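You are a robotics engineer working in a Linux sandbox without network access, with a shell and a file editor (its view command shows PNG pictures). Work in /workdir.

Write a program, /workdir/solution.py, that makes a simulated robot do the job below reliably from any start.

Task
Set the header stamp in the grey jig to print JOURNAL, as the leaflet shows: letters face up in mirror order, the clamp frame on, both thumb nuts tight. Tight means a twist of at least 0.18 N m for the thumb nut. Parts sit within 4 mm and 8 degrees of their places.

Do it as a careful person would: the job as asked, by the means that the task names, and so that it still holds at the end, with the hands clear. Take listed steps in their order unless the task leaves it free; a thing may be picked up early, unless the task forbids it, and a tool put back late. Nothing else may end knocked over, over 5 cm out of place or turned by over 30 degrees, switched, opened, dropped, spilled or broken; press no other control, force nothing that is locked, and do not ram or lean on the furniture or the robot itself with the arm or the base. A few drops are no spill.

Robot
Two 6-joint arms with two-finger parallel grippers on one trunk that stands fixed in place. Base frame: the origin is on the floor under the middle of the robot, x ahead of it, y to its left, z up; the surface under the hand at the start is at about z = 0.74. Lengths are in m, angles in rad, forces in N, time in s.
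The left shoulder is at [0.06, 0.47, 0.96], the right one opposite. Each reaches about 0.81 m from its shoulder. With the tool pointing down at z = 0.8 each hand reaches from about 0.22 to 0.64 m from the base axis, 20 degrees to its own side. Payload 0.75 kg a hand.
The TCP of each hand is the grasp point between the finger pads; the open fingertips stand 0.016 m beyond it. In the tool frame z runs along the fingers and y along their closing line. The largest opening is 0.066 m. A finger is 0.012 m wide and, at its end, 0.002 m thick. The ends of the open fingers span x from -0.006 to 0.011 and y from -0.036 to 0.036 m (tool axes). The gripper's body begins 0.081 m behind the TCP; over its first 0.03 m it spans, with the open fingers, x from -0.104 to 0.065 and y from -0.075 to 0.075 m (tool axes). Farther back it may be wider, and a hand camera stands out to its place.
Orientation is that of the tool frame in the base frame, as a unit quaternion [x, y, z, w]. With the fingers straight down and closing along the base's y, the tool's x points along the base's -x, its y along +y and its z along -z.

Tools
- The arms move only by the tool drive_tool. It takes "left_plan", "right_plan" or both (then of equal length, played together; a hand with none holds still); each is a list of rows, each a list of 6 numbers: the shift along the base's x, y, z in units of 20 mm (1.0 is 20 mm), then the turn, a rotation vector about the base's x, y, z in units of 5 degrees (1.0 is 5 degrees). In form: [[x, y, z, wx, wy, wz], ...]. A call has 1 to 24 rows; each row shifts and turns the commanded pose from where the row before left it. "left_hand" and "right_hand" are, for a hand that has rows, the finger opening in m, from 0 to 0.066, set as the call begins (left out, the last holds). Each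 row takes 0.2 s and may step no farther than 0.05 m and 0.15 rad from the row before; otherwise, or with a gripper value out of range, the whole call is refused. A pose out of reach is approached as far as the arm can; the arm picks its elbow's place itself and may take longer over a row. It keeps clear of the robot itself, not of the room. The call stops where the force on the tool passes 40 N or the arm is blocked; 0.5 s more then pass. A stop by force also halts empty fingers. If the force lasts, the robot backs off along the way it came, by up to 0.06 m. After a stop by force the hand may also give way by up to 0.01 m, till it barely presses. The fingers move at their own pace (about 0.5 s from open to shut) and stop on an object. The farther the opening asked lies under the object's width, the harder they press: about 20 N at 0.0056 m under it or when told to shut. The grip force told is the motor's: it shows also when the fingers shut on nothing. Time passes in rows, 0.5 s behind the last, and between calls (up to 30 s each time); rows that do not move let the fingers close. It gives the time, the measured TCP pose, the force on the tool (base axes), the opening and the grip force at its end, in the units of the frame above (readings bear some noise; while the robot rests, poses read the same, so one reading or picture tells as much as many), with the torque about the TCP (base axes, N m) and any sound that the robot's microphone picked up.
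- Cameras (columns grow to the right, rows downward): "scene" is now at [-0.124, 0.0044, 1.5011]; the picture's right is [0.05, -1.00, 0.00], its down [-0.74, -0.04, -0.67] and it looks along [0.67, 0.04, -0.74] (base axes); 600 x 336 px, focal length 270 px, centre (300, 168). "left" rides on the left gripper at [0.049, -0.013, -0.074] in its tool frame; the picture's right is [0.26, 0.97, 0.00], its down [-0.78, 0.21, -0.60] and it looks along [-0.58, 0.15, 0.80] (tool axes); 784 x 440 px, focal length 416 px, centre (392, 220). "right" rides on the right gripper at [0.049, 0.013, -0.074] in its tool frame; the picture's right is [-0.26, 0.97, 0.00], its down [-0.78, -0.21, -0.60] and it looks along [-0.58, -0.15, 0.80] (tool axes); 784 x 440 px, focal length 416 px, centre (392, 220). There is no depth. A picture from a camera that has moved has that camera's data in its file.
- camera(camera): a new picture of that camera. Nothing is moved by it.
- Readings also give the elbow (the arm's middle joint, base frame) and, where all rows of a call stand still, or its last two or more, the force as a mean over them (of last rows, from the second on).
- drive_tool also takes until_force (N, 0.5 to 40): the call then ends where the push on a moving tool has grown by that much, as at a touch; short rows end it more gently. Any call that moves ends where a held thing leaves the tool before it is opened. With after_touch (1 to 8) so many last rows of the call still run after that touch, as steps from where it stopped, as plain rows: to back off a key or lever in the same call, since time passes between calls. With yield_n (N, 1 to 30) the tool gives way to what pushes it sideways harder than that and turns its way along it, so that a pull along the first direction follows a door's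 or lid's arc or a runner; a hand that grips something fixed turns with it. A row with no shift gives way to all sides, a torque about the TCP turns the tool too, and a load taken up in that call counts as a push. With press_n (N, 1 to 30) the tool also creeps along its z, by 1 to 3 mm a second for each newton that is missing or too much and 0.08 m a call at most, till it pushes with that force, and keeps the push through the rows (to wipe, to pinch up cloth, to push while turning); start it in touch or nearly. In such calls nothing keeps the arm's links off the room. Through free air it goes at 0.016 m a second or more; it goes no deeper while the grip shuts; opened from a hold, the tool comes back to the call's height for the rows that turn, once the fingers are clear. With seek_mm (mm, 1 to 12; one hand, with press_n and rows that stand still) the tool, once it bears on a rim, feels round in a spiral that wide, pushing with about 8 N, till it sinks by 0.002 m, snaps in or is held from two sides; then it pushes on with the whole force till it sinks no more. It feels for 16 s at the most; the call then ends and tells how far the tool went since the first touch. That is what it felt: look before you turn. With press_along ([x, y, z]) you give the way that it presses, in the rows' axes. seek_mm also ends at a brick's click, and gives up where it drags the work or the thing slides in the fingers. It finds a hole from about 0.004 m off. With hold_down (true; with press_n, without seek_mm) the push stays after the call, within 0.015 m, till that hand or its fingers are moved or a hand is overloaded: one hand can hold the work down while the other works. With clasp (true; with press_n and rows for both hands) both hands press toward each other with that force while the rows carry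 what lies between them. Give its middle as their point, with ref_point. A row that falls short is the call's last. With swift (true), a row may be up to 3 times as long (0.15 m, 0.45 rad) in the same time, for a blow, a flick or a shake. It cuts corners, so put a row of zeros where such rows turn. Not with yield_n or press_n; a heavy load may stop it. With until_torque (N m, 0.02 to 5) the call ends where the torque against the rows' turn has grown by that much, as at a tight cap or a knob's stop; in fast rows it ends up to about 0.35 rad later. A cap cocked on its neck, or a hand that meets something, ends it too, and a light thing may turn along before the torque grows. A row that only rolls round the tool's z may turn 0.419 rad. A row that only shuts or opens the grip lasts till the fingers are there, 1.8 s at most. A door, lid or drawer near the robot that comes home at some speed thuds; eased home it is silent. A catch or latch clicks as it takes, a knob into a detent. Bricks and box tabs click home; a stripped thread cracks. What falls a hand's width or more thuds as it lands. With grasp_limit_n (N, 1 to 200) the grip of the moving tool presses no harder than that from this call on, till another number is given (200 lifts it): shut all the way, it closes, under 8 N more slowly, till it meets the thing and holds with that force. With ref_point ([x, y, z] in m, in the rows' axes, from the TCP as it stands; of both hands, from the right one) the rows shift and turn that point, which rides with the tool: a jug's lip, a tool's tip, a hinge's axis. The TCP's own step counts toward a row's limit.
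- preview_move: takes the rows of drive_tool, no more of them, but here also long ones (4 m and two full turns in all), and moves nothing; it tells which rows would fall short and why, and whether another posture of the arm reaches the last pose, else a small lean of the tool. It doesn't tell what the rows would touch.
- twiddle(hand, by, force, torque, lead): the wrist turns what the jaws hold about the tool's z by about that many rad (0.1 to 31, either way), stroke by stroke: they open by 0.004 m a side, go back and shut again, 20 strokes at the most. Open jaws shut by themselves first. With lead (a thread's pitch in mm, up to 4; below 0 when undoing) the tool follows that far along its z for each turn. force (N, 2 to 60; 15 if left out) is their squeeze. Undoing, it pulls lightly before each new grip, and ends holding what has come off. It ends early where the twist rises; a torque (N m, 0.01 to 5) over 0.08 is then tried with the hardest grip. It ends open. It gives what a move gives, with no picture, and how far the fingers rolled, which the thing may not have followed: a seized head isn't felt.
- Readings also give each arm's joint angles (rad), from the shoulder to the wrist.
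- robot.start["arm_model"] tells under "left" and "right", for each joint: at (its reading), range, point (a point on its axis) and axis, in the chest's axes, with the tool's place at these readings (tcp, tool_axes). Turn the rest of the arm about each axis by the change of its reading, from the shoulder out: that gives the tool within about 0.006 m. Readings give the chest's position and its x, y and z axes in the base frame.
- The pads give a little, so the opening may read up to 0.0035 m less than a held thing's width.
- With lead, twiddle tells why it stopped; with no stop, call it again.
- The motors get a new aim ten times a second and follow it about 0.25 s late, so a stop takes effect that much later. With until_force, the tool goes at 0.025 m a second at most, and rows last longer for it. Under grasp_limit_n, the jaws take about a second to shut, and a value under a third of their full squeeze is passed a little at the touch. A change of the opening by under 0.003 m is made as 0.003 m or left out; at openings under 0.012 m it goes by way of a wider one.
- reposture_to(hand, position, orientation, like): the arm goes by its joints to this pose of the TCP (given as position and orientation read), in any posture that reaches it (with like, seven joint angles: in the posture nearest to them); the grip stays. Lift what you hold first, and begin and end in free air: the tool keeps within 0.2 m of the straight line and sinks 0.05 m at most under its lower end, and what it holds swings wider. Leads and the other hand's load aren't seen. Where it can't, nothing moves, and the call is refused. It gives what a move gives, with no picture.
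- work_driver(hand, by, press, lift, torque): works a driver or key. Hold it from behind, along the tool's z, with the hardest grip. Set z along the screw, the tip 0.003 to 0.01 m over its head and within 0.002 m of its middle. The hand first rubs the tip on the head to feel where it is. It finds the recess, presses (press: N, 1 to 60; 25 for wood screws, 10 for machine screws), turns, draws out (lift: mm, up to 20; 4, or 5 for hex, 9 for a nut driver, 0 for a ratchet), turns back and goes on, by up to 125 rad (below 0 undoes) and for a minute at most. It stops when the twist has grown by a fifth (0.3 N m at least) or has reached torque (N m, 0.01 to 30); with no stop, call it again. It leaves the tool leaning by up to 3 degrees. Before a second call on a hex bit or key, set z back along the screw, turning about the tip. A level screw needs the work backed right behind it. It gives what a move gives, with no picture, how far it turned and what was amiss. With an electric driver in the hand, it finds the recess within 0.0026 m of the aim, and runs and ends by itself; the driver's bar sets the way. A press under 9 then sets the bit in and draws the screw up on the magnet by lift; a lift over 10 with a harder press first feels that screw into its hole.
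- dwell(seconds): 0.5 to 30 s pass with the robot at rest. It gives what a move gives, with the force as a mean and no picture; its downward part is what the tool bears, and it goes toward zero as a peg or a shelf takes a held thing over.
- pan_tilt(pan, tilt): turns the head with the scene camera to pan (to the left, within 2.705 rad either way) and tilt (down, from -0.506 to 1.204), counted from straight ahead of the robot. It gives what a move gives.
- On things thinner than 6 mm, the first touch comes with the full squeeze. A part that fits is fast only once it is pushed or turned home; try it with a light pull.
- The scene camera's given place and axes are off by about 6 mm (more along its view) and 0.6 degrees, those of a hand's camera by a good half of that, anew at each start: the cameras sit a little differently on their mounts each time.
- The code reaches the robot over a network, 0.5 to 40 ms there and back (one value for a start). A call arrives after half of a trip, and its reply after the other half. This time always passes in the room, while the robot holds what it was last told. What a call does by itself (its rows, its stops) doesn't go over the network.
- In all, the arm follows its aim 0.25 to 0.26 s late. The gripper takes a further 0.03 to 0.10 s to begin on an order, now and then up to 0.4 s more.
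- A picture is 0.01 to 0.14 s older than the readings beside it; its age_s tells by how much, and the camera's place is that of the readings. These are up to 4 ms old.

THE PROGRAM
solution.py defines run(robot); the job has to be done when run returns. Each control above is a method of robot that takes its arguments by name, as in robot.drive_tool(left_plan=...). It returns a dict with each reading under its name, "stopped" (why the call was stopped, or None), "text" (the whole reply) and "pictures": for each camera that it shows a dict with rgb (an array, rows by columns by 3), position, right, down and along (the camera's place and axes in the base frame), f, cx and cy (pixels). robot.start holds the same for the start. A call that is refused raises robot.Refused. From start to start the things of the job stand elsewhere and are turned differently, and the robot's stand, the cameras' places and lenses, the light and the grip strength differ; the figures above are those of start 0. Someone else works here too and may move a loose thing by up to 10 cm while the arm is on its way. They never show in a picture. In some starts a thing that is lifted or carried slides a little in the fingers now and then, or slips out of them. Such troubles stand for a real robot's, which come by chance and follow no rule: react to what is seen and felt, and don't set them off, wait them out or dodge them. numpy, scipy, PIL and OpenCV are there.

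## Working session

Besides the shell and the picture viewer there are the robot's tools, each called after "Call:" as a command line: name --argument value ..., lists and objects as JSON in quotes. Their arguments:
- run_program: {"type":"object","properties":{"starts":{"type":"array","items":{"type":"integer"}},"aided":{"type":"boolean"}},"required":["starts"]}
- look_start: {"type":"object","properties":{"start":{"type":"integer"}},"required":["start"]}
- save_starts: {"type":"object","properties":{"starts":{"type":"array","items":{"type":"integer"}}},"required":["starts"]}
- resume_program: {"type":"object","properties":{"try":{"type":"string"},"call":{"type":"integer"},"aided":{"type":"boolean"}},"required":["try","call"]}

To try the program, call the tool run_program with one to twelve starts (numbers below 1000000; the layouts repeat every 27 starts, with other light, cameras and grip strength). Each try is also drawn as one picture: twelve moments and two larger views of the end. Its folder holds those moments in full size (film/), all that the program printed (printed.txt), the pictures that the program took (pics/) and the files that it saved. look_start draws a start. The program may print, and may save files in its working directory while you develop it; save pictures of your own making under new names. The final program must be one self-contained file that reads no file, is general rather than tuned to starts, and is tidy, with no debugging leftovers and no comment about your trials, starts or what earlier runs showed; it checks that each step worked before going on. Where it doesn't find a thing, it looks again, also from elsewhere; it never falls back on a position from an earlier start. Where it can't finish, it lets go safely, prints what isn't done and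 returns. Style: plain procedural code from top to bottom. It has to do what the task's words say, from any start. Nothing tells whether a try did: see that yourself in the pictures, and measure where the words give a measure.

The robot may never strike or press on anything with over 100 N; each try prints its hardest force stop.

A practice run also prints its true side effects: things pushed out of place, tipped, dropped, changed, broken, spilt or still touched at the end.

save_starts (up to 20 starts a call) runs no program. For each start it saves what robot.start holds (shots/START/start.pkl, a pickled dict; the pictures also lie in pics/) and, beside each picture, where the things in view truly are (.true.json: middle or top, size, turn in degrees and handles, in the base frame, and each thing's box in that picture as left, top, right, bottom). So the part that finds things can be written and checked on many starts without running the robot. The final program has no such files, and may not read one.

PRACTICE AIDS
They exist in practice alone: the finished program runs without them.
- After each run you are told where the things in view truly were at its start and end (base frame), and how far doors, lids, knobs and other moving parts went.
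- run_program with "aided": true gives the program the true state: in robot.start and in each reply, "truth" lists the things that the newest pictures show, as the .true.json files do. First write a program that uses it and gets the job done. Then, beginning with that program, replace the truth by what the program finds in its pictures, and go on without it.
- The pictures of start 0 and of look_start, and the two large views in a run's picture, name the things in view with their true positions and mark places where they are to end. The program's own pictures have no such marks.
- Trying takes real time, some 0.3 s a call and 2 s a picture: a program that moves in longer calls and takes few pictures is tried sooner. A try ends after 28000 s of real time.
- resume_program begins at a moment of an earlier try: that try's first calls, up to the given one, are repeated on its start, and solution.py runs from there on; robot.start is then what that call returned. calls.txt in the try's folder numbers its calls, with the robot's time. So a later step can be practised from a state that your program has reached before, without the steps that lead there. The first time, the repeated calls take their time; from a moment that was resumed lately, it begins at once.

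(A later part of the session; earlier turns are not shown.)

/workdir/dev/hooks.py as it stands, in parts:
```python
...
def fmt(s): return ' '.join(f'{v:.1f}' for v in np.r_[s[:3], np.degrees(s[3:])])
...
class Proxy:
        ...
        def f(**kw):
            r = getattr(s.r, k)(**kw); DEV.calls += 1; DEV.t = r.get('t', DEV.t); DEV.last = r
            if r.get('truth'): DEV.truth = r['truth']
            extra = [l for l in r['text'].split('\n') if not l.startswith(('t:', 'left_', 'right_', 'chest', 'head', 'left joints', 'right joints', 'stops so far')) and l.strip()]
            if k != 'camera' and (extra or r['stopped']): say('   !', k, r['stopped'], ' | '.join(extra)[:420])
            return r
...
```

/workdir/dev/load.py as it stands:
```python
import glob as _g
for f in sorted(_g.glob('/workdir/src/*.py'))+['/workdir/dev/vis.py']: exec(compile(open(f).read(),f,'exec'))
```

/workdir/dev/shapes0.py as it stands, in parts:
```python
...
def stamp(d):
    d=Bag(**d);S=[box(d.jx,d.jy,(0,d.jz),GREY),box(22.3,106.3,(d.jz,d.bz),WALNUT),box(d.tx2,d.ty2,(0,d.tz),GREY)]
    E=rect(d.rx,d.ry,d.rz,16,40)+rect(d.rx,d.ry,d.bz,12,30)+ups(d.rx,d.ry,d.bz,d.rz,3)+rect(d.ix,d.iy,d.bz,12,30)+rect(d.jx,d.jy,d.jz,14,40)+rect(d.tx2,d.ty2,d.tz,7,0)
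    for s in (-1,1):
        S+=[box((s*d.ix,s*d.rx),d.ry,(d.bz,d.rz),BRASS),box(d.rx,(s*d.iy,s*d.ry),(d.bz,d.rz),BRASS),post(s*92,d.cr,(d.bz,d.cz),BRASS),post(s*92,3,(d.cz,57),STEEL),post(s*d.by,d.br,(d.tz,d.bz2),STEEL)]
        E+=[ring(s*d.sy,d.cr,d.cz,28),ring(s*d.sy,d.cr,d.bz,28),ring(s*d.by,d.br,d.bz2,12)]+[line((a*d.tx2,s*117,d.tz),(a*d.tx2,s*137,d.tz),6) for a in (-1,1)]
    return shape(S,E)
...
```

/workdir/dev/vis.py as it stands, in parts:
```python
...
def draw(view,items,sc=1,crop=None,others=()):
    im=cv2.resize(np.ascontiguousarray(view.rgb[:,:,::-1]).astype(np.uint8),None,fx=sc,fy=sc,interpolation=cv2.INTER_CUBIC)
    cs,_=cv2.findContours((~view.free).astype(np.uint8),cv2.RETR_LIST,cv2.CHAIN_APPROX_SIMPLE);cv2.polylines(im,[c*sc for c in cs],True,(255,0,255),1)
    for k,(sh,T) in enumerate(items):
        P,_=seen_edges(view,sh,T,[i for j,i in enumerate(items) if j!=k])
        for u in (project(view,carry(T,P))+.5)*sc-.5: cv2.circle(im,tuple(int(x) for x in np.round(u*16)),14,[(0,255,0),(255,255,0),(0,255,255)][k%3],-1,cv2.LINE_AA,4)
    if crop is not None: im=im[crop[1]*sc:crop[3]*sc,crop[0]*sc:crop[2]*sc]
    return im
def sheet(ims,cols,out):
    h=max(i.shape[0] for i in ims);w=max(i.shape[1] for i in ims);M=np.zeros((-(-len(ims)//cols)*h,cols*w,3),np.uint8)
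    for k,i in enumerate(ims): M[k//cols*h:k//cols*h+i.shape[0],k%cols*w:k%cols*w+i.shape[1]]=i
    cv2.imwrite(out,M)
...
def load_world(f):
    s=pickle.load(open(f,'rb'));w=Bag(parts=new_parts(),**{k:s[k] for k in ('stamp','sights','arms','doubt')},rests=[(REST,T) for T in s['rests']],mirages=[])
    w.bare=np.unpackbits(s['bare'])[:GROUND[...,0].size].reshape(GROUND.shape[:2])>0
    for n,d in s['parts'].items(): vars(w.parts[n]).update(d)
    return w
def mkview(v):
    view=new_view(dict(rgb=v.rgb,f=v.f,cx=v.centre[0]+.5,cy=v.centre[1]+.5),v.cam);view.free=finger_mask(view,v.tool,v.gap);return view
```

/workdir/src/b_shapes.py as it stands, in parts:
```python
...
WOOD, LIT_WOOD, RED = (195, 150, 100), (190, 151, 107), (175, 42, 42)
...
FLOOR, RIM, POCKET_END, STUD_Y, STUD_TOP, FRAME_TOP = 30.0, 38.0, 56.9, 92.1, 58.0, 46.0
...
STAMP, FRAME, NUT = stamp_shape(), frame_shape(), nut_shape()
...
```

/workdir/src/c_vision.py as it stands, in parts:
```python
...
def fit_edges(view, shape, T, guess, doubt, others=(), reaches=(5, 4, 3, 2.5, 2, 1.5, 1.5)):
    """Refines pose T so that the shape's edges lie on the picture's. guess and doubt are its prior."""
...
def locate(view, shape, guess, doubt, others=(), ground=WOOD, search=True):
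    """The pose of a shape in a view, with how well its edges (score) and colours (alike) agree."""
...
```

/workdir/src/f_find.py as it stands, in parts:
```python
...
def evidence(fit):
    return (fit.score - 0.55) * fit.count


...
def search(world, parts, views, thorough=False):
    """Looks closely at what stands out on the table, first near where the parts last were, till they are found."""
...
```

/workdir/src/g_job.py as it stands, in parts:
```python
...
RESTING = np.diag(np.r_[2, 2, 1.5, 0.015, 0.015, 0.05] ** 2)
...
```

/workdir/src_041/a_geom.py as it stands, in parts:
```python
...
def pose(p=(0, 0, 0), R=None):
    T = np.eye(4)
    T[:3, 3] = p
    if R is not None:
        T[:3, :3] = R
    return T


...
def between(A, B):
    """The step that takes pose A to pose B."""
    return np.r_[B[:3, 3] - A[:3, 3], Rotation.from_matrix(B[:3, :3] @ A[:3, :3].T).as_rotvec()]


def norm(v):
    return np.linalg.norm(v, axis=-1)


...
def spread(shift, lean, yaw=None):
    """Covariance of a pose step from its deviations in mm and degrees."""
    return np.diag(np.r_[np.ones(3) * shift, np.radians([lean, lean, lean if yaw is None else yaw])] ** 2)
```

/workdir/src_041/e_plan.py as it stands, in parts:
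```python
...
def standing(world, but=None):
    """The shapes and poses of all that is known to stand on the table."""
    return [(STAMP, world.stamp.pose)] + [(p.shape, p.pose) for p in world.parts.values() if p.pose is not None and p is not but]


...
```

```bash
cd /workdir && grep -n "" runs/052_start1147/log.txt | awk -F'[][ ]' '$2>=191 && $2<=214' | cut -c1-230; cat > dev/t_seat.py <<'E'
exec(open('/workdir/dev/load.py').read())
run=sys.argv[1]; st=sys.argv[2]; lo,hi=int(sys.argv[3]),int(sys.argv[4])
w=load_world(f'{run}/state_{st}.pkl'); w.parts['frame'].pose=None
V=[v for v in pickle.load(open(f'{run}/views.pkl','rb')) if lo<=v.call<=hi]
ims=[]
for v in V:
    view=mkview(v); seat=w.stamp.pose@pose(RIM*Z); others=standing(w)
    fit=fit_edges(view,FRAME,seat,seat,spread(4,5),others,(6,5,5,4,3,2.5,2,1.5,1.5))
    f2=locate(view,FRAME,seat,RESTING,others,WOOD,False)
    tr=[np.round(np.array(t['centre'])*1000) for t in v.truth if t['name']=='clamp frame']
    print(v.call,v.arm,'edges %.2f n %d ev %.0f'%(fit.score,fit.count,evidence(fit)),fmt(between(seat,fit.pose)),'| locate %.2f alike %.2f n %d ev %.0f'%(f2.score,f2.alike,f2.count,evidence(f2)),fmt(between(seat,f2.pose)),tr)
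    ims.append(draw(view,[(FRAME,f2.pose)]+others))
sheet(ims[:6],2,'/workdir/v/a.png')
E
python3 dev/t_seat.py runs/052_start1147 191 200 260
```

```text
292:[191 351s]   stamp left True score 0.80 alike 0.00 n 367 seen-model 0.1 -0.2 0.2 0.2 0.3 0.2 rest 0.1 -0.2 0.1 0.2 0.3 0.2
293:[191 351s]   refind J True score 0.66 alike 0.78 n 58 moved -0.2 0.3 -0.2 -0.1 -0.0 0.2 | truth-est [-3.5 -1.4 -1.3] yaw -0.8 tilt 0
294:[191 351s]   refind O True score 0.86 alike 0.86 n 89 moved -0.2 0.2 -0.2 -0.3 -0.0 0.1 | truth-est [-4.5 -1.2 -0.2] yaw -0.9 tilt 0
295:[191 351s]   refind U True score 0.87 alike 0.87 n 99 moved -0.3 0.4 -0.0 -0.1 0.0 0.2 | truth-est [-5.  -1.4  0.6] yaw -0.5 tilt 0
296:[191 351s]   refind R True score 0.85 alike 0.88 n 109 moved -0.1 0.4 -0.5 0.1 0.1 0.1 | truth-est [-3.7 -2.2 -0.3] yaw -0.1 tilt 0
297:[191 351s]   refind N True score 0.83 alike 0.85 n 121 moved -0.3 0.5 -0.3 -0.0 0.2 0.2 | truth-est [-4.6 -1.5  0. ] yaw -0.2 tilt 0
298:[191 351s]   refind A True score 0.89 alike 0.82 n 111 moved -0.4 0.5 -0.1 -0.1 0.1 -0.2 | truth-est [-4.4 -2.1  0.1] yaw -0.2 tilt 0
299:[191 351s]   refind L True score 0.87 alike 0.77 n 77 moved -0.4 0.5 -0.2 -0.0 0.0 0.2 | truth-est [-3.6 -2.  -0.5] yaw -0.4 tilt 0
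300:[191 351s] ROW True
301:[191 351s] PART frame real 549s cpu 72s
302:[191 351s]  plan frame left cost 2.4 final True w 40.0 tool in part [ 0.  12.3 18.4] z [-0.   -0.21 -0.98] x [-0.  -1.   0.2] to 468.8 21.5 778.0 0.0 0.0 0.4 lean 0
303:[192 358s]     travel left True [351.  68. 831.] miss 1.0 0.0 0.6 0.2 -0.1 -0.3 gap 63.6
304:[193 358s]   refind frame True score 0.89 alike 0.78 n 197 moved 0.2 0.5 -0.1 -0.0 -0.3 -0.0 | truth-est [-3.3 -1.1 -0.1] yaw -0.2 tilt 0
305:[193 358s]  SEATED frame False -117.4 18.6 -37.9 -0.2 -0.3 0.8 in stamp -117.3 19.3 0.1 -0.2 -0.3 0.8
306:[194 360s]       miss -0.4 0.2 0.0 -0.2 -0.1 0.4 elbow 1.36
307:[194 360s]    line_up True -0.2 0.1 0.0 -0.2 -0.1 0.4 z 4.1
308:[195 361s]    sink -1.7 1.7 -1.9 0.3 0.4 0.3 in stamp -119.0 21.0 -1.8 0.1 0.0 1.1
309:[196 363s]    fingers 0 -> 39.2 force 28.0
310:[197 365s]     travel left True [350.  53. 837.] miss -0.1 0.2 -0.7 0.3 -0.0 0.0 gap 39.2
311:[198 365s]   grip True score 0.85 alike 0.00 n 174 moved 0.1 -0.4 -6.4 2.5 0.1 0.0 gap 39.2 | truth-est [-4.1 -1.8 -0.1] yaw -0.2 tilt 3
312:[198 365s]  plan left left cost 2.4 final True w 40.0 tool in part [-0.  14.7 22.9] z [-0.   -0.25 -0.97] x [-0.  -1.   0.2] to 468.8 21.5 778.0 0.0 0.0 0.4 lean 0
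313:[199 371s]    ! drive_tool stopped in row 9 (left hand): the held thing left the tool; the commanded pose is now the measured one stopped in row 9 (left hand): the held thing left the tool; the commanded pose is now the measur
314:[199 371s]     travel left False [469.  36. 846.] miss -1.8 -0.7 -1.0 0.1 0.2 -0.3 gap 0.0
315:[200 373s]     travel left True [467.  36. 845.] miss -0.3 0.1 -0.4 0.2 0.2 0.1 gap 66.0
316:[201 377s]     travel left True [300. 400. 980.] miss -0.3 -0.8 3.2 -0.3 -0.3 0.1 gap 66.0
317:[203 378s]   by signs 442.0 19.6 796.4 62.7 20.2 131.8 | truth-est [ 19.9  -0.6 -17. ] yaw 36.3 tilt 0
318:[204 385s]     travel left True [361.  48. 978.] miss -0.2 0.2 -1.6 0.6 0.1 0.0 gap 66.0
319:[205 385s]   stamp left True score 0.58 alike 0.00 n 392 seen-model 0.5 0.5 -0.2 0.2 -0.6 0.1 rest 0.2 0.3 -0.1 0.1 -0.2 0.1
320:[205 385s]   by signs 448.1 13.9 787.1 -71.9 15.4 -147.5 | truth-est [13.7  5.3 -7.5] yaw -16.9 tilt 0
321:[206 395s]     travel left True [410. 110. 960.] miss 0.7 -0.1 0.6 -0.1 0.3 0.1 gap 66.0
322:[207 395s]   stamp left False score 0.42 alike 0.00 n 445 seen-model 0.5 0.5 -1.3 0.1 -1.5 0.0 rest 
323:[207 395s]   by signs 451.1 15.8 779.7 1.5 64.6 2.5 | truth-est [10.3  3.2  0.6] yaw -2.8 tilt 0
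324:[208 406s]     travel left True [362.  -8. 958.] miss -0.1 0.3 -1.4 -0.4 -0.2 -0.1 gap 66.0
325:[209 406s]   stamp left False score 0.56 alike 0.00 n 414 seen-model 1.4 -0.6 -2.4 -0.1 -0.6 -0.0 rest 
326:[209 406s]   by signs 452.7 24.5 775.3 -3.3 74.6 -6.2 | truth-est [ 8.4 -5.5  5.6] yaw 7.3 tilt 0
327:[210 419s]     travel left True [456. 130. 947.] miss -0.7 -0.4 -0.7 0.6 0.2 -0.0 gap 66.0
328:[211 419s]   stamp left False score 0.45 alike 0.00 n 465 seen-model 0.3 0.1 0.2 0.1 0.5 0.0 rest 
329:[211 419s]   by signs 453.0 20.3 775.2 -1.7 73.4 -1.7 | truth-est [ 8.2 -1.3  5.7] yaw 2.0 tilt 0
330:[212 432s]     travel left True [385.  88. 952.] miss 0.5 0.4 1.7 -0.3 -0.1 0.0 gap 66.0
331:[213 432s]   stamp left False score 0.53 alike 0.00 n 472 seen-model 0.4 0.1 -0.0 0.2 -0.6 0.2 rest 
332:[213 432s]   by signs 450.5 21.9 779.7 -2.2 76.0 -2.8 | truth-est [10.6 -2.9  1.3] yaw 3.3 tilt 0
333:[213 432s]  FALLEN FRAME True ('451.1 20.8 779.5 -1.8 67.1 -2.0', np.float64(67.16600867503085), '| truth-est [10.2 -1.8  1. ] yaw 2.3 tilt 0')
334:[213 432s]  SEATED frame False -17.8 -0.6 1.5 -2.0 67.1 -2.3 in stamp -17.8 -0.5 39.5 -1.6 67.2 -2.3
335:[213 432s] PART frame real 741s cpu 123s
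336:[213 432s]  plan frame NONE
337:[214 446s]     travel left True [300. 400. 980.] miss 0.6 -1.6 1.5 -0.1 -0.3 -0.2 gap 66.0
205 left edges 0.81 n 243 ev 63 [ 0.17 -1.28  0.17  1.13 -0.97  0.59] | locate 0.78 alike 0.84 n 244 ev 57 [ 0.23 -0.56 -0.29 -0.   -0.25  0.04] [array([465.,  19., 782.])]
207 left edges 0.76 n 316 ev 65 [-0.07 -0.16  0.72  0.14 -0.98 -0.03] | locate 0.76 alike 0.76 n 316 ev 65 [-0.13 -0.17  0.69  0.12 -0.35 -0.03] [array([465.,  19., 782.])]
209 left edges 0.81 n 253 ev 66 [-0.62  0.02  1.82 -2.44 -1.98 -1.18] | locate 0.79 alike 0.85 n 248 ev 59 [ 0.56 -0.1  -1.18 -0.5  -0.32 -0.24] [array([465.,  19., 782.])]
211 left edges 0.78 n 251 ev 57 [ 0.12 -1.98 -2.62 -0.84 -0.53 -0.14] | locate 0.75 alike 0.72 n 259 ev 52 [-0.09 -1.08 -0.92 -0.31 -0.04 -0.01] [array([465.,  19., 782.])]
213 left edges 0.74 n 293 ev 55 [-0.26  0.33  0.33 -0.55  0.07 -0.19] | locate 0.74 alike 0.74 n 292 ev 55 [-0.3   0.33  0.45 -0.45  0.05 -0.14] [array([465.,  19., 782.])]
218 left edges 0.83 n 229 ev 65 [ 0.04 -1.34 -0.1   0.84 -0.71  0.52] | locate 0.83 alike 0.83 n 226 ev 62 [ 0.15 -1.3  -0.52  0.48 -0.24  0.36] [array([465.,  19., 782.])]
220 left edges 0.75 n 315 ev 64 [-0.2  -0.4   0.68  0.09 -0.61 -0.13] | locate 0.75 alike 0.75 n 315 ev 64 [-0.22 -0.43  0.61  0.06 -0.25 -0.13] [array([465.,  19., 782.])]
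222 left edges 0.81 n 248 ev 64 [-0.5   0.05  2.6  -2.65 -1.94 -1.3 ] | locate 0.79 alike 0.86 n 224 ev 53 [ 0.83 -0.17 -0.72 -0.44 -0.29 -0.2 ] [array([465.,  19., 782.])]
224 left edges 0.78 n 262 ev 61 [ 0.18 -1.94 -2.14 -0.9  -0.12 -0.25] | locate 0.76 alike 0.66 n 255 ev 55 [ 0.08 -1.33 -1.04 -0.48 -0.05 -0.19] [array([465.,  19., 782.])]
226 left edges 0.72 n 292 ev 49 [-0.04  0.81 -0.   -0.65 -0.01 -0.35] | locate 0.77 alike 0.72 n 291 ev 63 [ 0.44 -0.64 -0.88 -0.19 -0.24 -0.11] [array([465.,  19., 782.])]
231 left edges 0.81 n 229 ev 60 [ 0.17 -1.72  0.19  1.11 -1.08  0.57] | locate 0.80 alike 0.84 n 231 ev 59 [ 0.3  -1.57 -0.42  0.49 -0.27  0.3 ] [array([465.,  19., 782.])]
233 left edges 0.77 n 316 ev 70 [-0.06 -0.34  0.94  0.05 -0.61 -0.03] | locate 0.77 alike 0.74 n 316 ev 70 [-0.05 -0.37  0.81 -0.   -0.28 -0.04] [array([465.,  19., 782.])]
235 left edges 0.80 n 241 ev 61 [ 0.11 -0.64  0.1  -0.92 -0.83 -0.42] | locate 0.80 alike 0.86 n 242 ev 61 [ 0.27 -0.68 -0.48 -0.46 -0.21 -0.21] [array([465.,  19., 782.])]
237 left edges 0.78 n 251 ev 57 [ 0.03 -1.73 -2.32 -0.75 -0.12 -0.16] | locate 0.76 alike 0.71 n 259 ev 56 [-0.09 -1.1  -1.16 -0.35 -0.03 -0.12] [array([465.,  19., 782.])]
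239 left edges 0.74 n 291 ev 55 [-0.19  0.56  0.23 -0.51 -0.01 -0.27] | locate 0.74 alike 0.72 n 291 ev 55 [-0.26  0.56  0.36 -0.41  0.02 -0.22] [array([465.,  19., 782.])]
244 left edges 0.79 n 223 ev 54 [ 0.45 -2.03 -0.9   0.72 -0.88  0.42] | locate 0.79 alike 0.85 n 227 ev 54 [ 0.32 -1.94 -0.86  0.54 -0.31  0.35] [array([465.,  19., 782.])]
246 left edges 0.76 n 315 ev 65 [-0.11  0.21  0.26  0.13 -0.91 -0.04] | locate 0.76 alike 0.73 n 315 ev 65 [-0.21  0.22  0.33  0.13 -0.33 -0.04] [array([465.,  19., 782.])]
248 left edges 0.79 n 239 ev 56 [ 0.87  0.36 -0.95 -0.45 -0.85 -0.26] | locate 0.77 alike 0.86 n 228 ev 50 [ 0.64  0.26 -0.77 -0.43 -0.37 -0.25] [array([465.,  19., 782.])]
250 left edges 0.64 n 266 ev 23 [ 1.39 -1.38 -1.78 -0.56 -1.5   0.48] | locate 0.77 alike 0.69 n 283 ev 61 [ 0.09 -0.98 -1.04 -0.3   0.05 -0.19] [array([465.,  19., 782.])]
252 left edges 0.73 n 290 ev 52 [-0.33  0.65  0.45 -0.43 -0.05 -0.27] | locate 0.73 alike 0.74 n 290 ev 52 [-0.1  -0.04  0.03 -0.18 -0.1  -0.14] [array([465.,  19., 782.])]
257 left edges 0.80 n 237 ev 59 [ 0.2  -1.42 -0.02  1.01 -0.8   0.52] | locate 0.79 alike 0.84 n 229 ev 56 [ 0.27 -1.19 -0.44  0.42 -0.19  0.25] [array([465.,  19., 782.])]
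259 left edges 0.73 n 315 ev 57 [-0.79  0.57  3.34  0.93 -0.67  0.01] | locate 0.71 alike 0.78 n 316 ev 49 [-0.36 -0.26  0.88  0.04 -0.1  -0.12] [array([465.,  19., 782.])]
```

```bash
cd /workdir && grep -l "FALLEN FRAME" runs/*/log.txt | while read f; do echo "$f: $(grep -c 'FALLEN FRAME' $f) $(grep -m2 'FALLEN FRAME' $f | cut -c1-170 | tr '\n' ' ')"; done
```

```text
runs/029_start29/log.txt: 3 [290 612s]  FALLEN FRAME True ('527.5 63.5 773.0 -11.0 26.1 98.6', np.float64(24.87181288934283), '| truth-est [ 1.   4.9 -0.7] yaw -1.3 tilt 25') [418 971s]  FALLEN FRAME True ('569.6 -32.9 748.2 4.8 0.0 1.7', np.float64(4.779870460506852), '| truth-est [ 1.4  5.2 -0.2] yaw 0.3 tilt 175') 
runs/030_start48/log.txt: 1 [220 438s]  FALLEN FRAME True ('557.1 -65.4 753.5 0.1 0.3 14.9', np.float64(0.2742260218100402), '| truth-est [-3.1  2.4  0.5] yaw 0.1 tilt 0') 
runs/033_start62/log.txt: 1 [200 453s]  FALLEN FRAME False False 
runs/033_start67/log.txt: 2 [279 607s]  FALLEN FRAME True ('410.2 10.3 741.1 0.7 1.2 -1.5', np.float64(1.393882684382346), '| truth-est [-6.3 -2.2 -1.1] yaw -0.5 tilt 0') [297 669s]  FALLEN FRAME True ('402.6 33.3 740.9 0.6 0.7 -8.0', np.float64(0.9018780999815101), '| truth-est [-5.7 -1.3 -0.9] yaw -1.0 tilt 0') 
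runs/040_start198/log.txt: 1 [251 522s]  FALLEN FRAME True ('301.9 71.8 739.0 -0.1 1.1 -0.8', np.float64(1.1170409360733005), '| truth-est [8.1 2.2 1. ] yaw -0.2 tilt 0') 
runs/052_start1028/log.txt: 2 [255 514s]  FALLEN FRAME True ('682.4 15.8 806.6 -32.5 28.6 -107.0', np.float64(36.98115865709078), '| truth-est [-321.8   71.5  -65.8] yaw -72.6 tilt 0') [269 573s]  FALLEN FRAME False False 
runs/052_start1044/log.txt: 1 [286 584s]  FALLEN FRAME False False 
runs/052_start1147/log.txt: 14 [213 432s]  FALLEN FRAME True ('451.1 20.8 779.5 -1.8 67.1 -2.0', np.float64(67.16600867503085), '| truth-est [10.2 -1.8  1. ] yaw 2.3 tilt 0') [226 499s]  FALLEN FRAME True ('453.1 18.1 774.9 -1.7 67.1 -2.0', np.float64(67.11488986171331), '| truth-est [8.2 0.9 5.5] yaw 2.3 tilt 0') 
```

View /workdir/v/a.png

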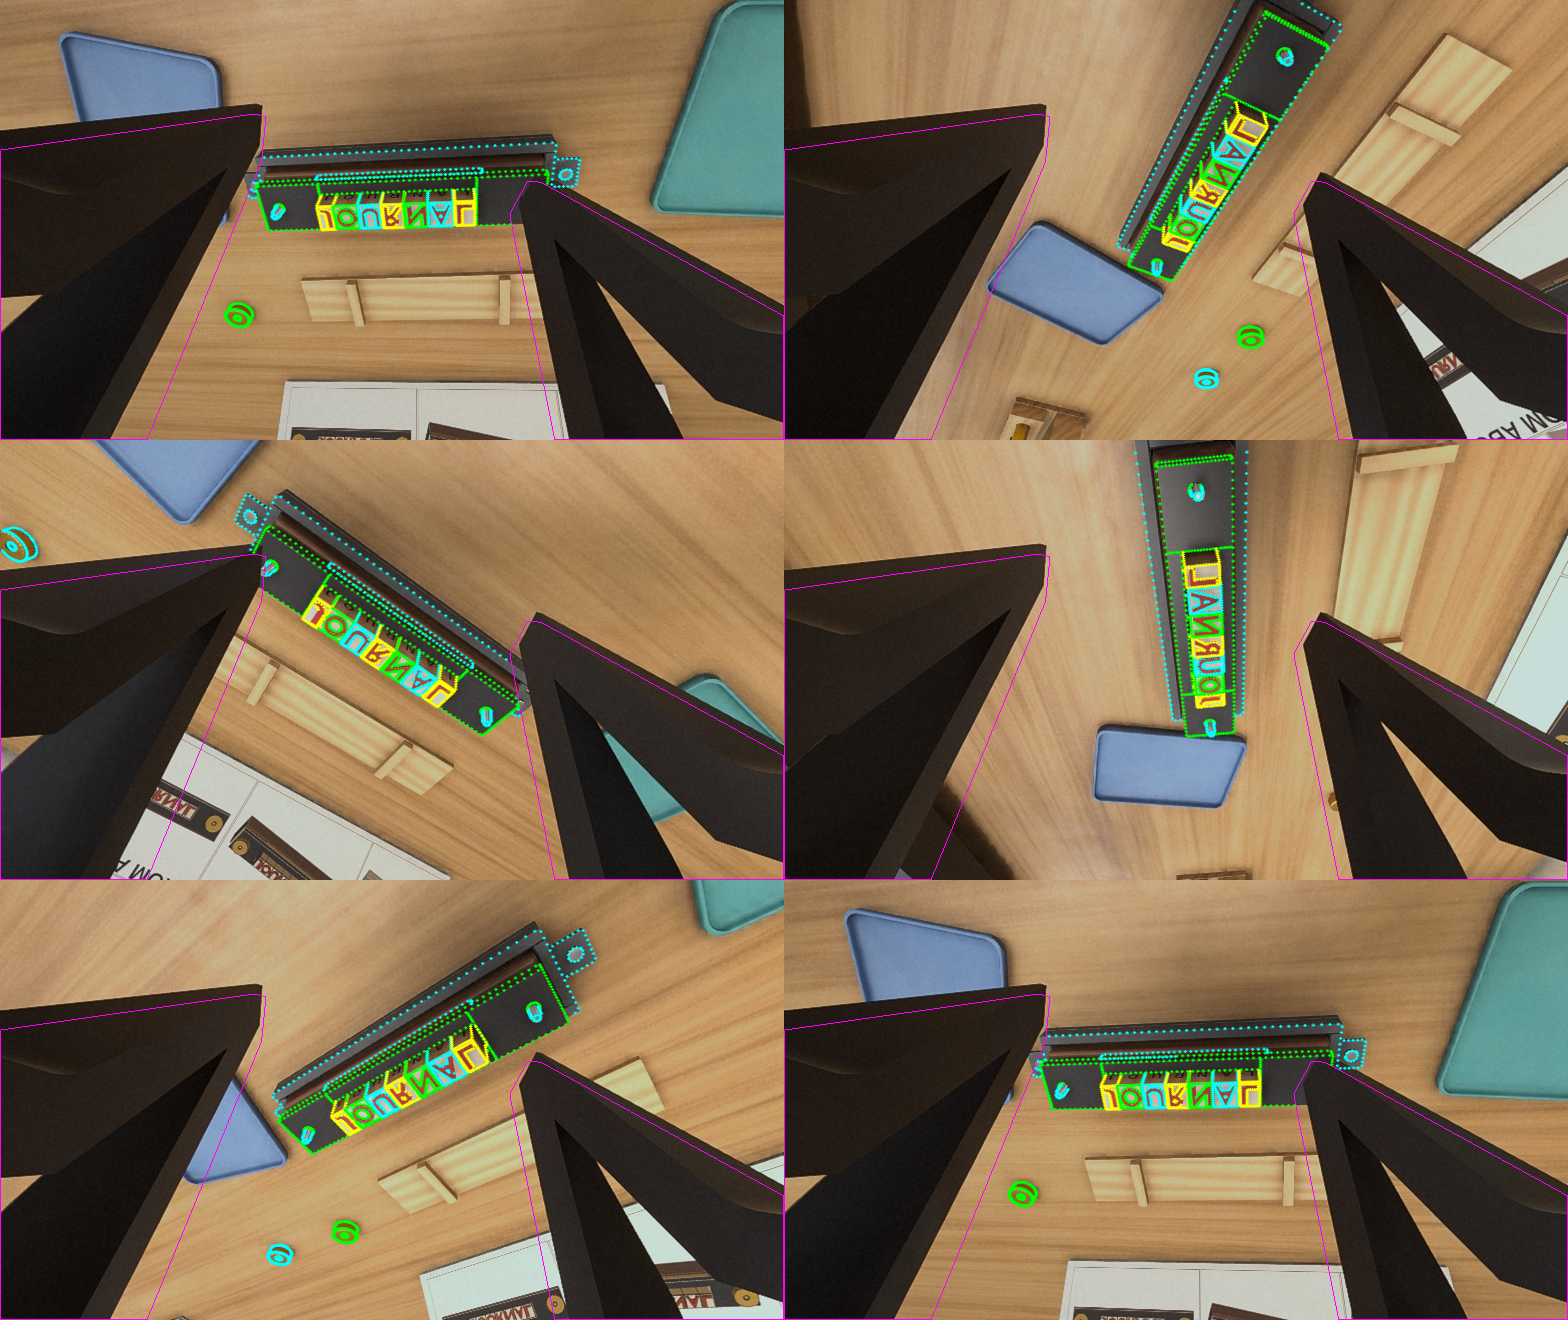

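```bash
cd /workdir && sed -n 1,60p src/b_shapes.py && cat > dev/t_seat2.py <<'E'
exec(open('/workdir/dev/load.py').read())
import re,os
def seatfit(w,view):
    seat=w.stamp.pose@pose(RIM*Z); others=standing(w)
    return seat,locate(view,FRAME,seat,RESTING,others,WOOD,False)
for run in sys.argv[1:]:
    log=open(f'{run}/log.txt').read()
    m=re.search(r'\[(\d+) \d+s\] PART frame',log)
    if not m: continue
    c=int(m[1])
    w=load_world(f'{run}/state_{c}.pkl'); w.parts['frame'].pose=None
    V=[v for v in pickle.load(open(f'{run}/views.pkl','rb')) if v.call>=c]
    out=[]
    for v in V:
        tr=[t for t in v.truth if t['name']=='clamp frame']
        on=bool(tr) and abs(tr[0]['centre'][2]-0.782)<.002 and norm(np.array(tr[0]['centre'][:2])*1000-w.stamp.pose[:2,3])<12
        view=mkview(v); seat,f=seatfit(w,view)
        if f.count<100: continue
        d=norm(view.cam[:3,3]-seat[:3,3])
        out.append(f"{'ON ' if on else 'off'} {v.call} d{d:.0f} s{f.score:.2f} a{f.alike:.2f} n{f.count} dz{between(seat,f.pose)[2]:.1f}")
        if len(out)>=7: break
    print(run[5:],' | '.join(out),flush=True)
E
(python3 dev/t_seat2.py runs/052_start{302,1004,1028,1032,1044,1090} runs/029_start29 runs/030_start48 runs/033_start67 > v/s1.txt &  python3 dev/t_seat2.py runs/052_start{1116,1128,1149,1170,1174} runs/040_start{198,191,203,211} > v/s2.txt; wait); cat v/s1.txt v/s2.txt
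```

```text
# ---------------------------------------------------------------- the parts' shapes (origin: middle of the underside)

INK = 5
WOOD, LIT_WOOD, RED = (195, 150, 100), (190, 151, 107), (175, 42, 42)
BRASS, GREY = ((165, 125, 40), (115, 70, 18)), ((75, 80, 90), (55, 58, 62))
WALNUT, STEEL = ((105, 72, 58), (70, 45, 32)), ((185, 185, 190), (165, 165, 168))
BLACK, BEECH = ((52, 55, 63), (38, 39, 42)), ((170, 135, 95), (125, 95, 62))
WHITE, SHADE = ((205, 200, 195), (170, 160, 150)), ((45, 25, 12), (45, 25, 12))
SIDES = (-1, 1)
FLOOR, RIM, POCKET_END, STUD_Y, STUD_TOP, FRAME_TOP = 30.0, 38.0, 56.9, 92.1, 58.0, 46.0
THREAD_TOP, NUT_WIDTH = 52.0, 25.5
WORD = "JOURNAL"
WIDTH = {"J": 12.0, "O": 17.9, "U": 16.4, "R": 15.9, "N": 16.8, "A": 17.5, "L": 13.8}
ROUND = np.c_[np.cos(np.arange(20) * np.pi / 10), np.sin(np.arange(20) * np.pi / 10)]
GLYPHS = {  # anticlockwise outlines, clockwise holes; x is the letter's up
    "J": [[(7.9, 0), (7.9, 4.4), (-3.6, 4.4), (-5.3, 4), (-6.7, 2.8), (-7.6, 0.6), (-7.9, -1.5), (-7.8, -3.6), (-5.5, -4.3),
           (-5.5, -2), (-5.1, -0.7), (-3.9, 0)]],
    "O": [ROUND * (8.05, 7.55), ROUND * (4.8, -4.4)],
    "U": [[(8, 6.8), (-2, 6.8), (-4.3, 6.3), (-6.3, 4.9), (-7.6, 2.7), (-8.1, 0), (-7.6, -2.7), (-6.3, -4.9), (-4.3, -6.3),
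           (-2, -6.8), (8, -6.8), (8, -3.5), (-2.2, -3.5), (-3.7, -2.9), (-4.6, -1.5), (-4.85, 0), (-4.6, 1.5), (-3.7, 2.9),
           (-2.2, 3.5), (8, 3.5)]],
    "R": [[(8, -6.55), (8, -2), (7.7, 0), (6.7, 1.8), (5, 2.9), (3, 3.2), (1.1, 2.8), (-0.7, 1.5), (-8, 6.55), (-8, 2.75),
           (-3, -0.6), (-1.7, -2.3), (-1.7, -2.95), (-8, -2.95), (-8, -6.55)],
          [(4.9, -2.95), (1.6, -2.95), (2.1, -0.5), (3.4, -0.1), (4.6, -1.1)]],
    "N": [[(8, 7), (-8, 7), (-8, 4.35), (2.1, -3.9), (-8, -3.9), (-8, -7), (8, -7), (8, -4.35), (-2.1, 3.9), (8, 3.9)]],
    "A": [[(8, 1), (-8, 7.3), (-8, 4.15), (-3.7, 2.45), (-3.7, -2.45), (-8, -4.15), (-8, -7.3), (8, -1)],
          [(2.5, 0), (-0.5, -1.15), (-0.5, 1.15)]],
    "L": [[(8, -5.55), (8, -1.9), (-4.9, -1.9), (-4.9, 5.5), (-8, 5.5), (-8, -5.55)]],
}


def box(x, y, z, paint):
    ends = np.array([x if np.ndim(x) else (-x, x), y if np.ndim(y) else (-y, y), z], float)
    return ends.min(1), ends.max(1), 0, paint


def post(y, radius, z, paint):
    return np.array([-radius, y - radius, z[0]], float), np.array([radius, y + radius, z[1]], float), radius, paint


def line(a, b, n):
    a, b = np.array(a, float), np.array(b, float)
    return a + (np.arange(n) + 0.5)[:, None] / n * (b - a), np.tile((b - a) / norm(b - a), (n, 1))


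def rect(x, y, z, nx, ny):
    return [line((-x, s * y, z), (x, s * y, z), nx) for s in SIDES] + [line((s * x, -y, z), (s * x, y, z), ny) for s in SIDES]


def uprights(x, y, z, n):
    return [line((a * x, b * y, z[0]), (a * x, b * y, z[1]), n) for a in SIDES for b in SIDES]


def ring(y, radius, z, n):
    a = np.arange(n) * 2 * np.pi / n
    return np.c_[radius * np.cos(a), y + radius * np.sin(a), z + 0 * a], np.c_[-np.sin(a), np.cos(a), 0 * a]


052_start302 off 221 d190 s0.39 a0.32 n216 dz-1.2 | off 231 d146 s0.57 a0.24 n127 dz-1.8 | off 239 d144 s0.56 a0.25 n146 dz0.3 | ON  250 d142 s0.78 a0.85 n147 dz0.5 | ON  252 d202 s0.90 a0.90 n182 dz-0.0 | ON  392 d172 s0.59 a0.39 n139 dz-0.1 | ON  398 d172 s0.61 a0.46 n139 dz-0.1
052_start1004 off 240 d194 s0.45 a0.30 n243 dz-0.2 | off 250 d152 s0.58 a0.27 n155 dz-0.1 | ON  258 d148 s0.80 a0.80 n155 dz-0.0 | ON  260 d193 s0.82 a0.85 n163 dz0.2 | ON  274 d146 s0.64 a0.56 n108 dz0.1 | ON  376 d149 s0.73 a0.57 n111 dz-0.3 | ON  400 d177 s0.48 a0.62 n164 dz0.4
052_start1028 off 216 d183 s0.48 a0.37 n194 dz0.3 | off 226 d254 s0.43 a0.65 n116 dz0.6 | off 232 d252 s0.46 a0.64 n138 dz0.4 | off 234 d184 s0.49 a0.39 n189 dz-0.1 | off 243 d183 s0.48 a0.41 n189 dz-0.1 | off 252 d308 s0.43 a0.06 n117 dz0.0 | off 255 d345 s0.56 a0.39 n198 dz-0.3
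052_start1032 off 184 d201 s0.46 a0.31 n212 dz-0.7 | off 193 d162 s0.40 a0.47 n142 dz-1.1 | off 209 d202 s0.42 a0.31 n174 dz-1.0 | off 219 d158 s0.37 a0.50 n126 dz0.6 | off 231 d158 s0.88 a0.70 n141 dz0.6 | ON  364 d168 s0.85 a0.76 n102 dz0.1 | ON  372 d168 s0.72 a0.49 n105 dz-0.1
052_start1044 off 244 d188 s0.41 a0.37 n222 dz-0.4 | off 253 d260 s0.45 a0.19 n228 dz-0.0 | off 259 d259 s0.46 a0.20 n241 dz0.1 | off 261 d189 s0.40 a0.34 n228 dz-0.7 | off 270 d188 s0.42 a0.39 n215 dz0.4 | off 293 d187 s0.41 a0.36 n230 dz-0.1 | off 303 d141 s0.42 a0.50 n151 dz-0.9
052_start1090 off 206 d189 s0.48 a0.31 n209 dz0.2 | off 216 d205 s0.55 a0.54 n110 dz-0.1 | off 222 d205 s0.57 a0.59 n130 dz0.6 | off 224 d184 s0.52 a0.33 n197 dz0.3 | off 236 d145 s0.22 a0.30 n121 dz0.2 | ON  247 d150 s0.84 a0.61 n137 dz-0.1 | ON  405 d175 s0.71 a0.49 n194 dz0.5
029_start29 off 290 d432 s0.49 a0.23 n280 dz-0.3 | off 298 d200 s0.35 a0.27 n119 dz0.4 | off 309 d186 s0.47 a0.38 n202 dz0.5 | off 311 d187 s0.52 a0.38 n210 dz-0.2 | off 313 d188 s0.47 a0.41 n199 dz0.0 | off 318 d200 s0.56 a0.36 n181 dz0.6 | off 320 d267 s0.45 a0.50 n220 dz-0.2
030_start48 off 202 d179 s0.41 a0.39 n206 dz-1.5 | off 218 d368 s0.56 a-0.21 n132 dz-0.3 | off 220 d241 s0.57 a0.42 n148 dz-0.0 | off 222 d181 s0.38 a0.35 n226 dz-0.3 | off 230 d184 s0.39 a0.35 n225 dz-0.4 | off 240 d188 s0.35 a0.44 n109 dz-0.0 | off 247 d186 s0.33 a0.55 n121 dz0.0
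033_start67 off 191 d185 s0.49 a0.39 n194 dz-0.2 | off 207 d217 s0.46 a0.33 n104 dz-0.1 | off 209 d184 s0.50 a0.46 n187 dz-0.3 | off 219 d140 s0.20 a0.38 n109 dz0.1 | off 227 d144 s0.19 a0.33 n116 dz0.5 | off 232 d145 s0.18 a0.35 n114 dz-0.1 | off 240 d146 s0.23 a0.29 n119 dz-0.3
052_start1116 off 224 d191 s0.50 a0.35 n192 dz0.7 | off 227 d195 s0.40 a0.21 n131 dz0.2 | off 232 d207 s0.41 a0.26 n106 dz-0.3 | off 243 d195 s0.49 a0.40 n185 dz-0.2 | off 253 d156 s0.28 a0.39 n114 dz-0.3 | ON  261 d156 s0.86 a0.75 n135 dz-1.5 | ON  278 d239 s0.85 a0.77 n138 dz0.3
052_start1128 off 189 d186 s0.42 a0.34 n226 dz-0.2 | off 206 d190 s0.42 a0.33 n227 dz-0.6 | off 216 d154 s0.44 a0.40 n142 dz-0.5 | ON  226 d150 s0.70 a0.64 n131 dz-0.3 | ON  235 d160 s0.64 a0.63 n102 dz-0.9 | ON  243 d158 s0.68 a0.66 n103 dz0.2 | ON  346 d181 s0.67 a0.47 n152 dz0.3
052_start1149 off 197 d192 s0.45 a0.37 n229 dz-0.4 | off 206 d214 s0.52 a0.40 n119 dz0.1 | off 212 d214 s0.55 a0.49 n133 dz0.1 | off 214 d191 s0.42 a0.37 n198 dz-0.8 | off 223 d147 s0.39 a0.29 n126 dz-0.5 | ON  231 d149 s0.88 a0.85 n139 dz-0.3 | ON  234 d386 s0.90 a0.70 n259 dz0.4
052_start1170 off 200 d193 s0.45 a0.37 n207 dz0.0 | off 203 d199 s0.45 a0.33 n109 dz-0.3 | off 209 d214 s0.46 a0.23 n100 dz-0.1 | off 220 d193 s0.47 a0.37 n213 dz-0.2 | off 230 d155 s0.48 a0.37 n139 dz1.3 | ON  242 d159 s0.83 a0.76 n143 dz-0.6 | ON  266 d186 s0.71 a0.41 n172 dz0.2
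052_start1174 off 194 d188 s0.44 a0.40 n197 dz0.5 | off 209 d213 s0.35 a0.40 n107 dz0.7 | off 211 d188 s0.46 a0.33 n215 dz0.4 | off 220 d146 s0.44 a0.26 n130 dz-0.3 | ON  231 d149 s0.75 a0.79 n118 dz0.1 | ON  362 d265 s0.77 a0.75 n193 dz-0.7 | ON  367 d163 s0.51 a0.62 n127 dz-0.4
040_start198 off 215 d185 s0.50 a0.36 n186 dz0.5 | off 218 d185 s0.39 a0.23 n120 dz-0.2 | off 234 d187 s0.50 a0.36 n189 dz0.3 | off 242 d185 s0.49 a0.38 n191 dz0.4 | off 254 d185 s0.49 a0.39 n186 dz-0.4 | off 263 d142 s0.38 a0.38 n146 dz-0.1 | off 267 d151 s0.44 a0.31 n134 dz0.2
040_start191 off 215 d187 s0.53 a0.40 n188 dz0.4 | off 225 d248 s0.46 a0.50 n117 dz0.3 | off 231 d253 s0.49 a0.62 n135 dz0.7 | off 233 d186 s0.53 a0.36 n194 dz0.3 | off 244 d147 s0.40 a0.38 n151 dz-0.2 | ON  254 d149 s0.88 a0.81 n135 dz-0.4 | ON  269 d234 s0.79 a0.91 n147 dz-0.1
040_start203 off 223 d186 s0.45 a0.37 n180 dz-0.1 | off 227 d198 s0.36 a0.08 n125 dz-0.1 | off 244 d185 s0.50 a0.41 n183 dz0.2 | off 253 d145 s0.27 a0.38 n123 dz0.5 | ON  262 d148 s0.65 a0.77 n127 dz-0.1 | ON  278 d300 s0.92 a0.83 n137 dz-0.5 | ON  283 d190 s0.73 a0.48 n215 dz-0.3
040_start211 off 221 d184 s0.35 a0.40 n181 dz-1.5 | off 230 d148 s0.41 a0.40 n139 dz-1.4 | ON  242 d148 s0.77 a0.77 n137 dz-0.3 | ON  361 d173 s0.73 a0.43 n190 dz1.0 | ON  372 d182 s0.71 a0.44 n127 dz-0.1 | ON  380 d182 s0.76 a0.43 n130 dz0.6
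```

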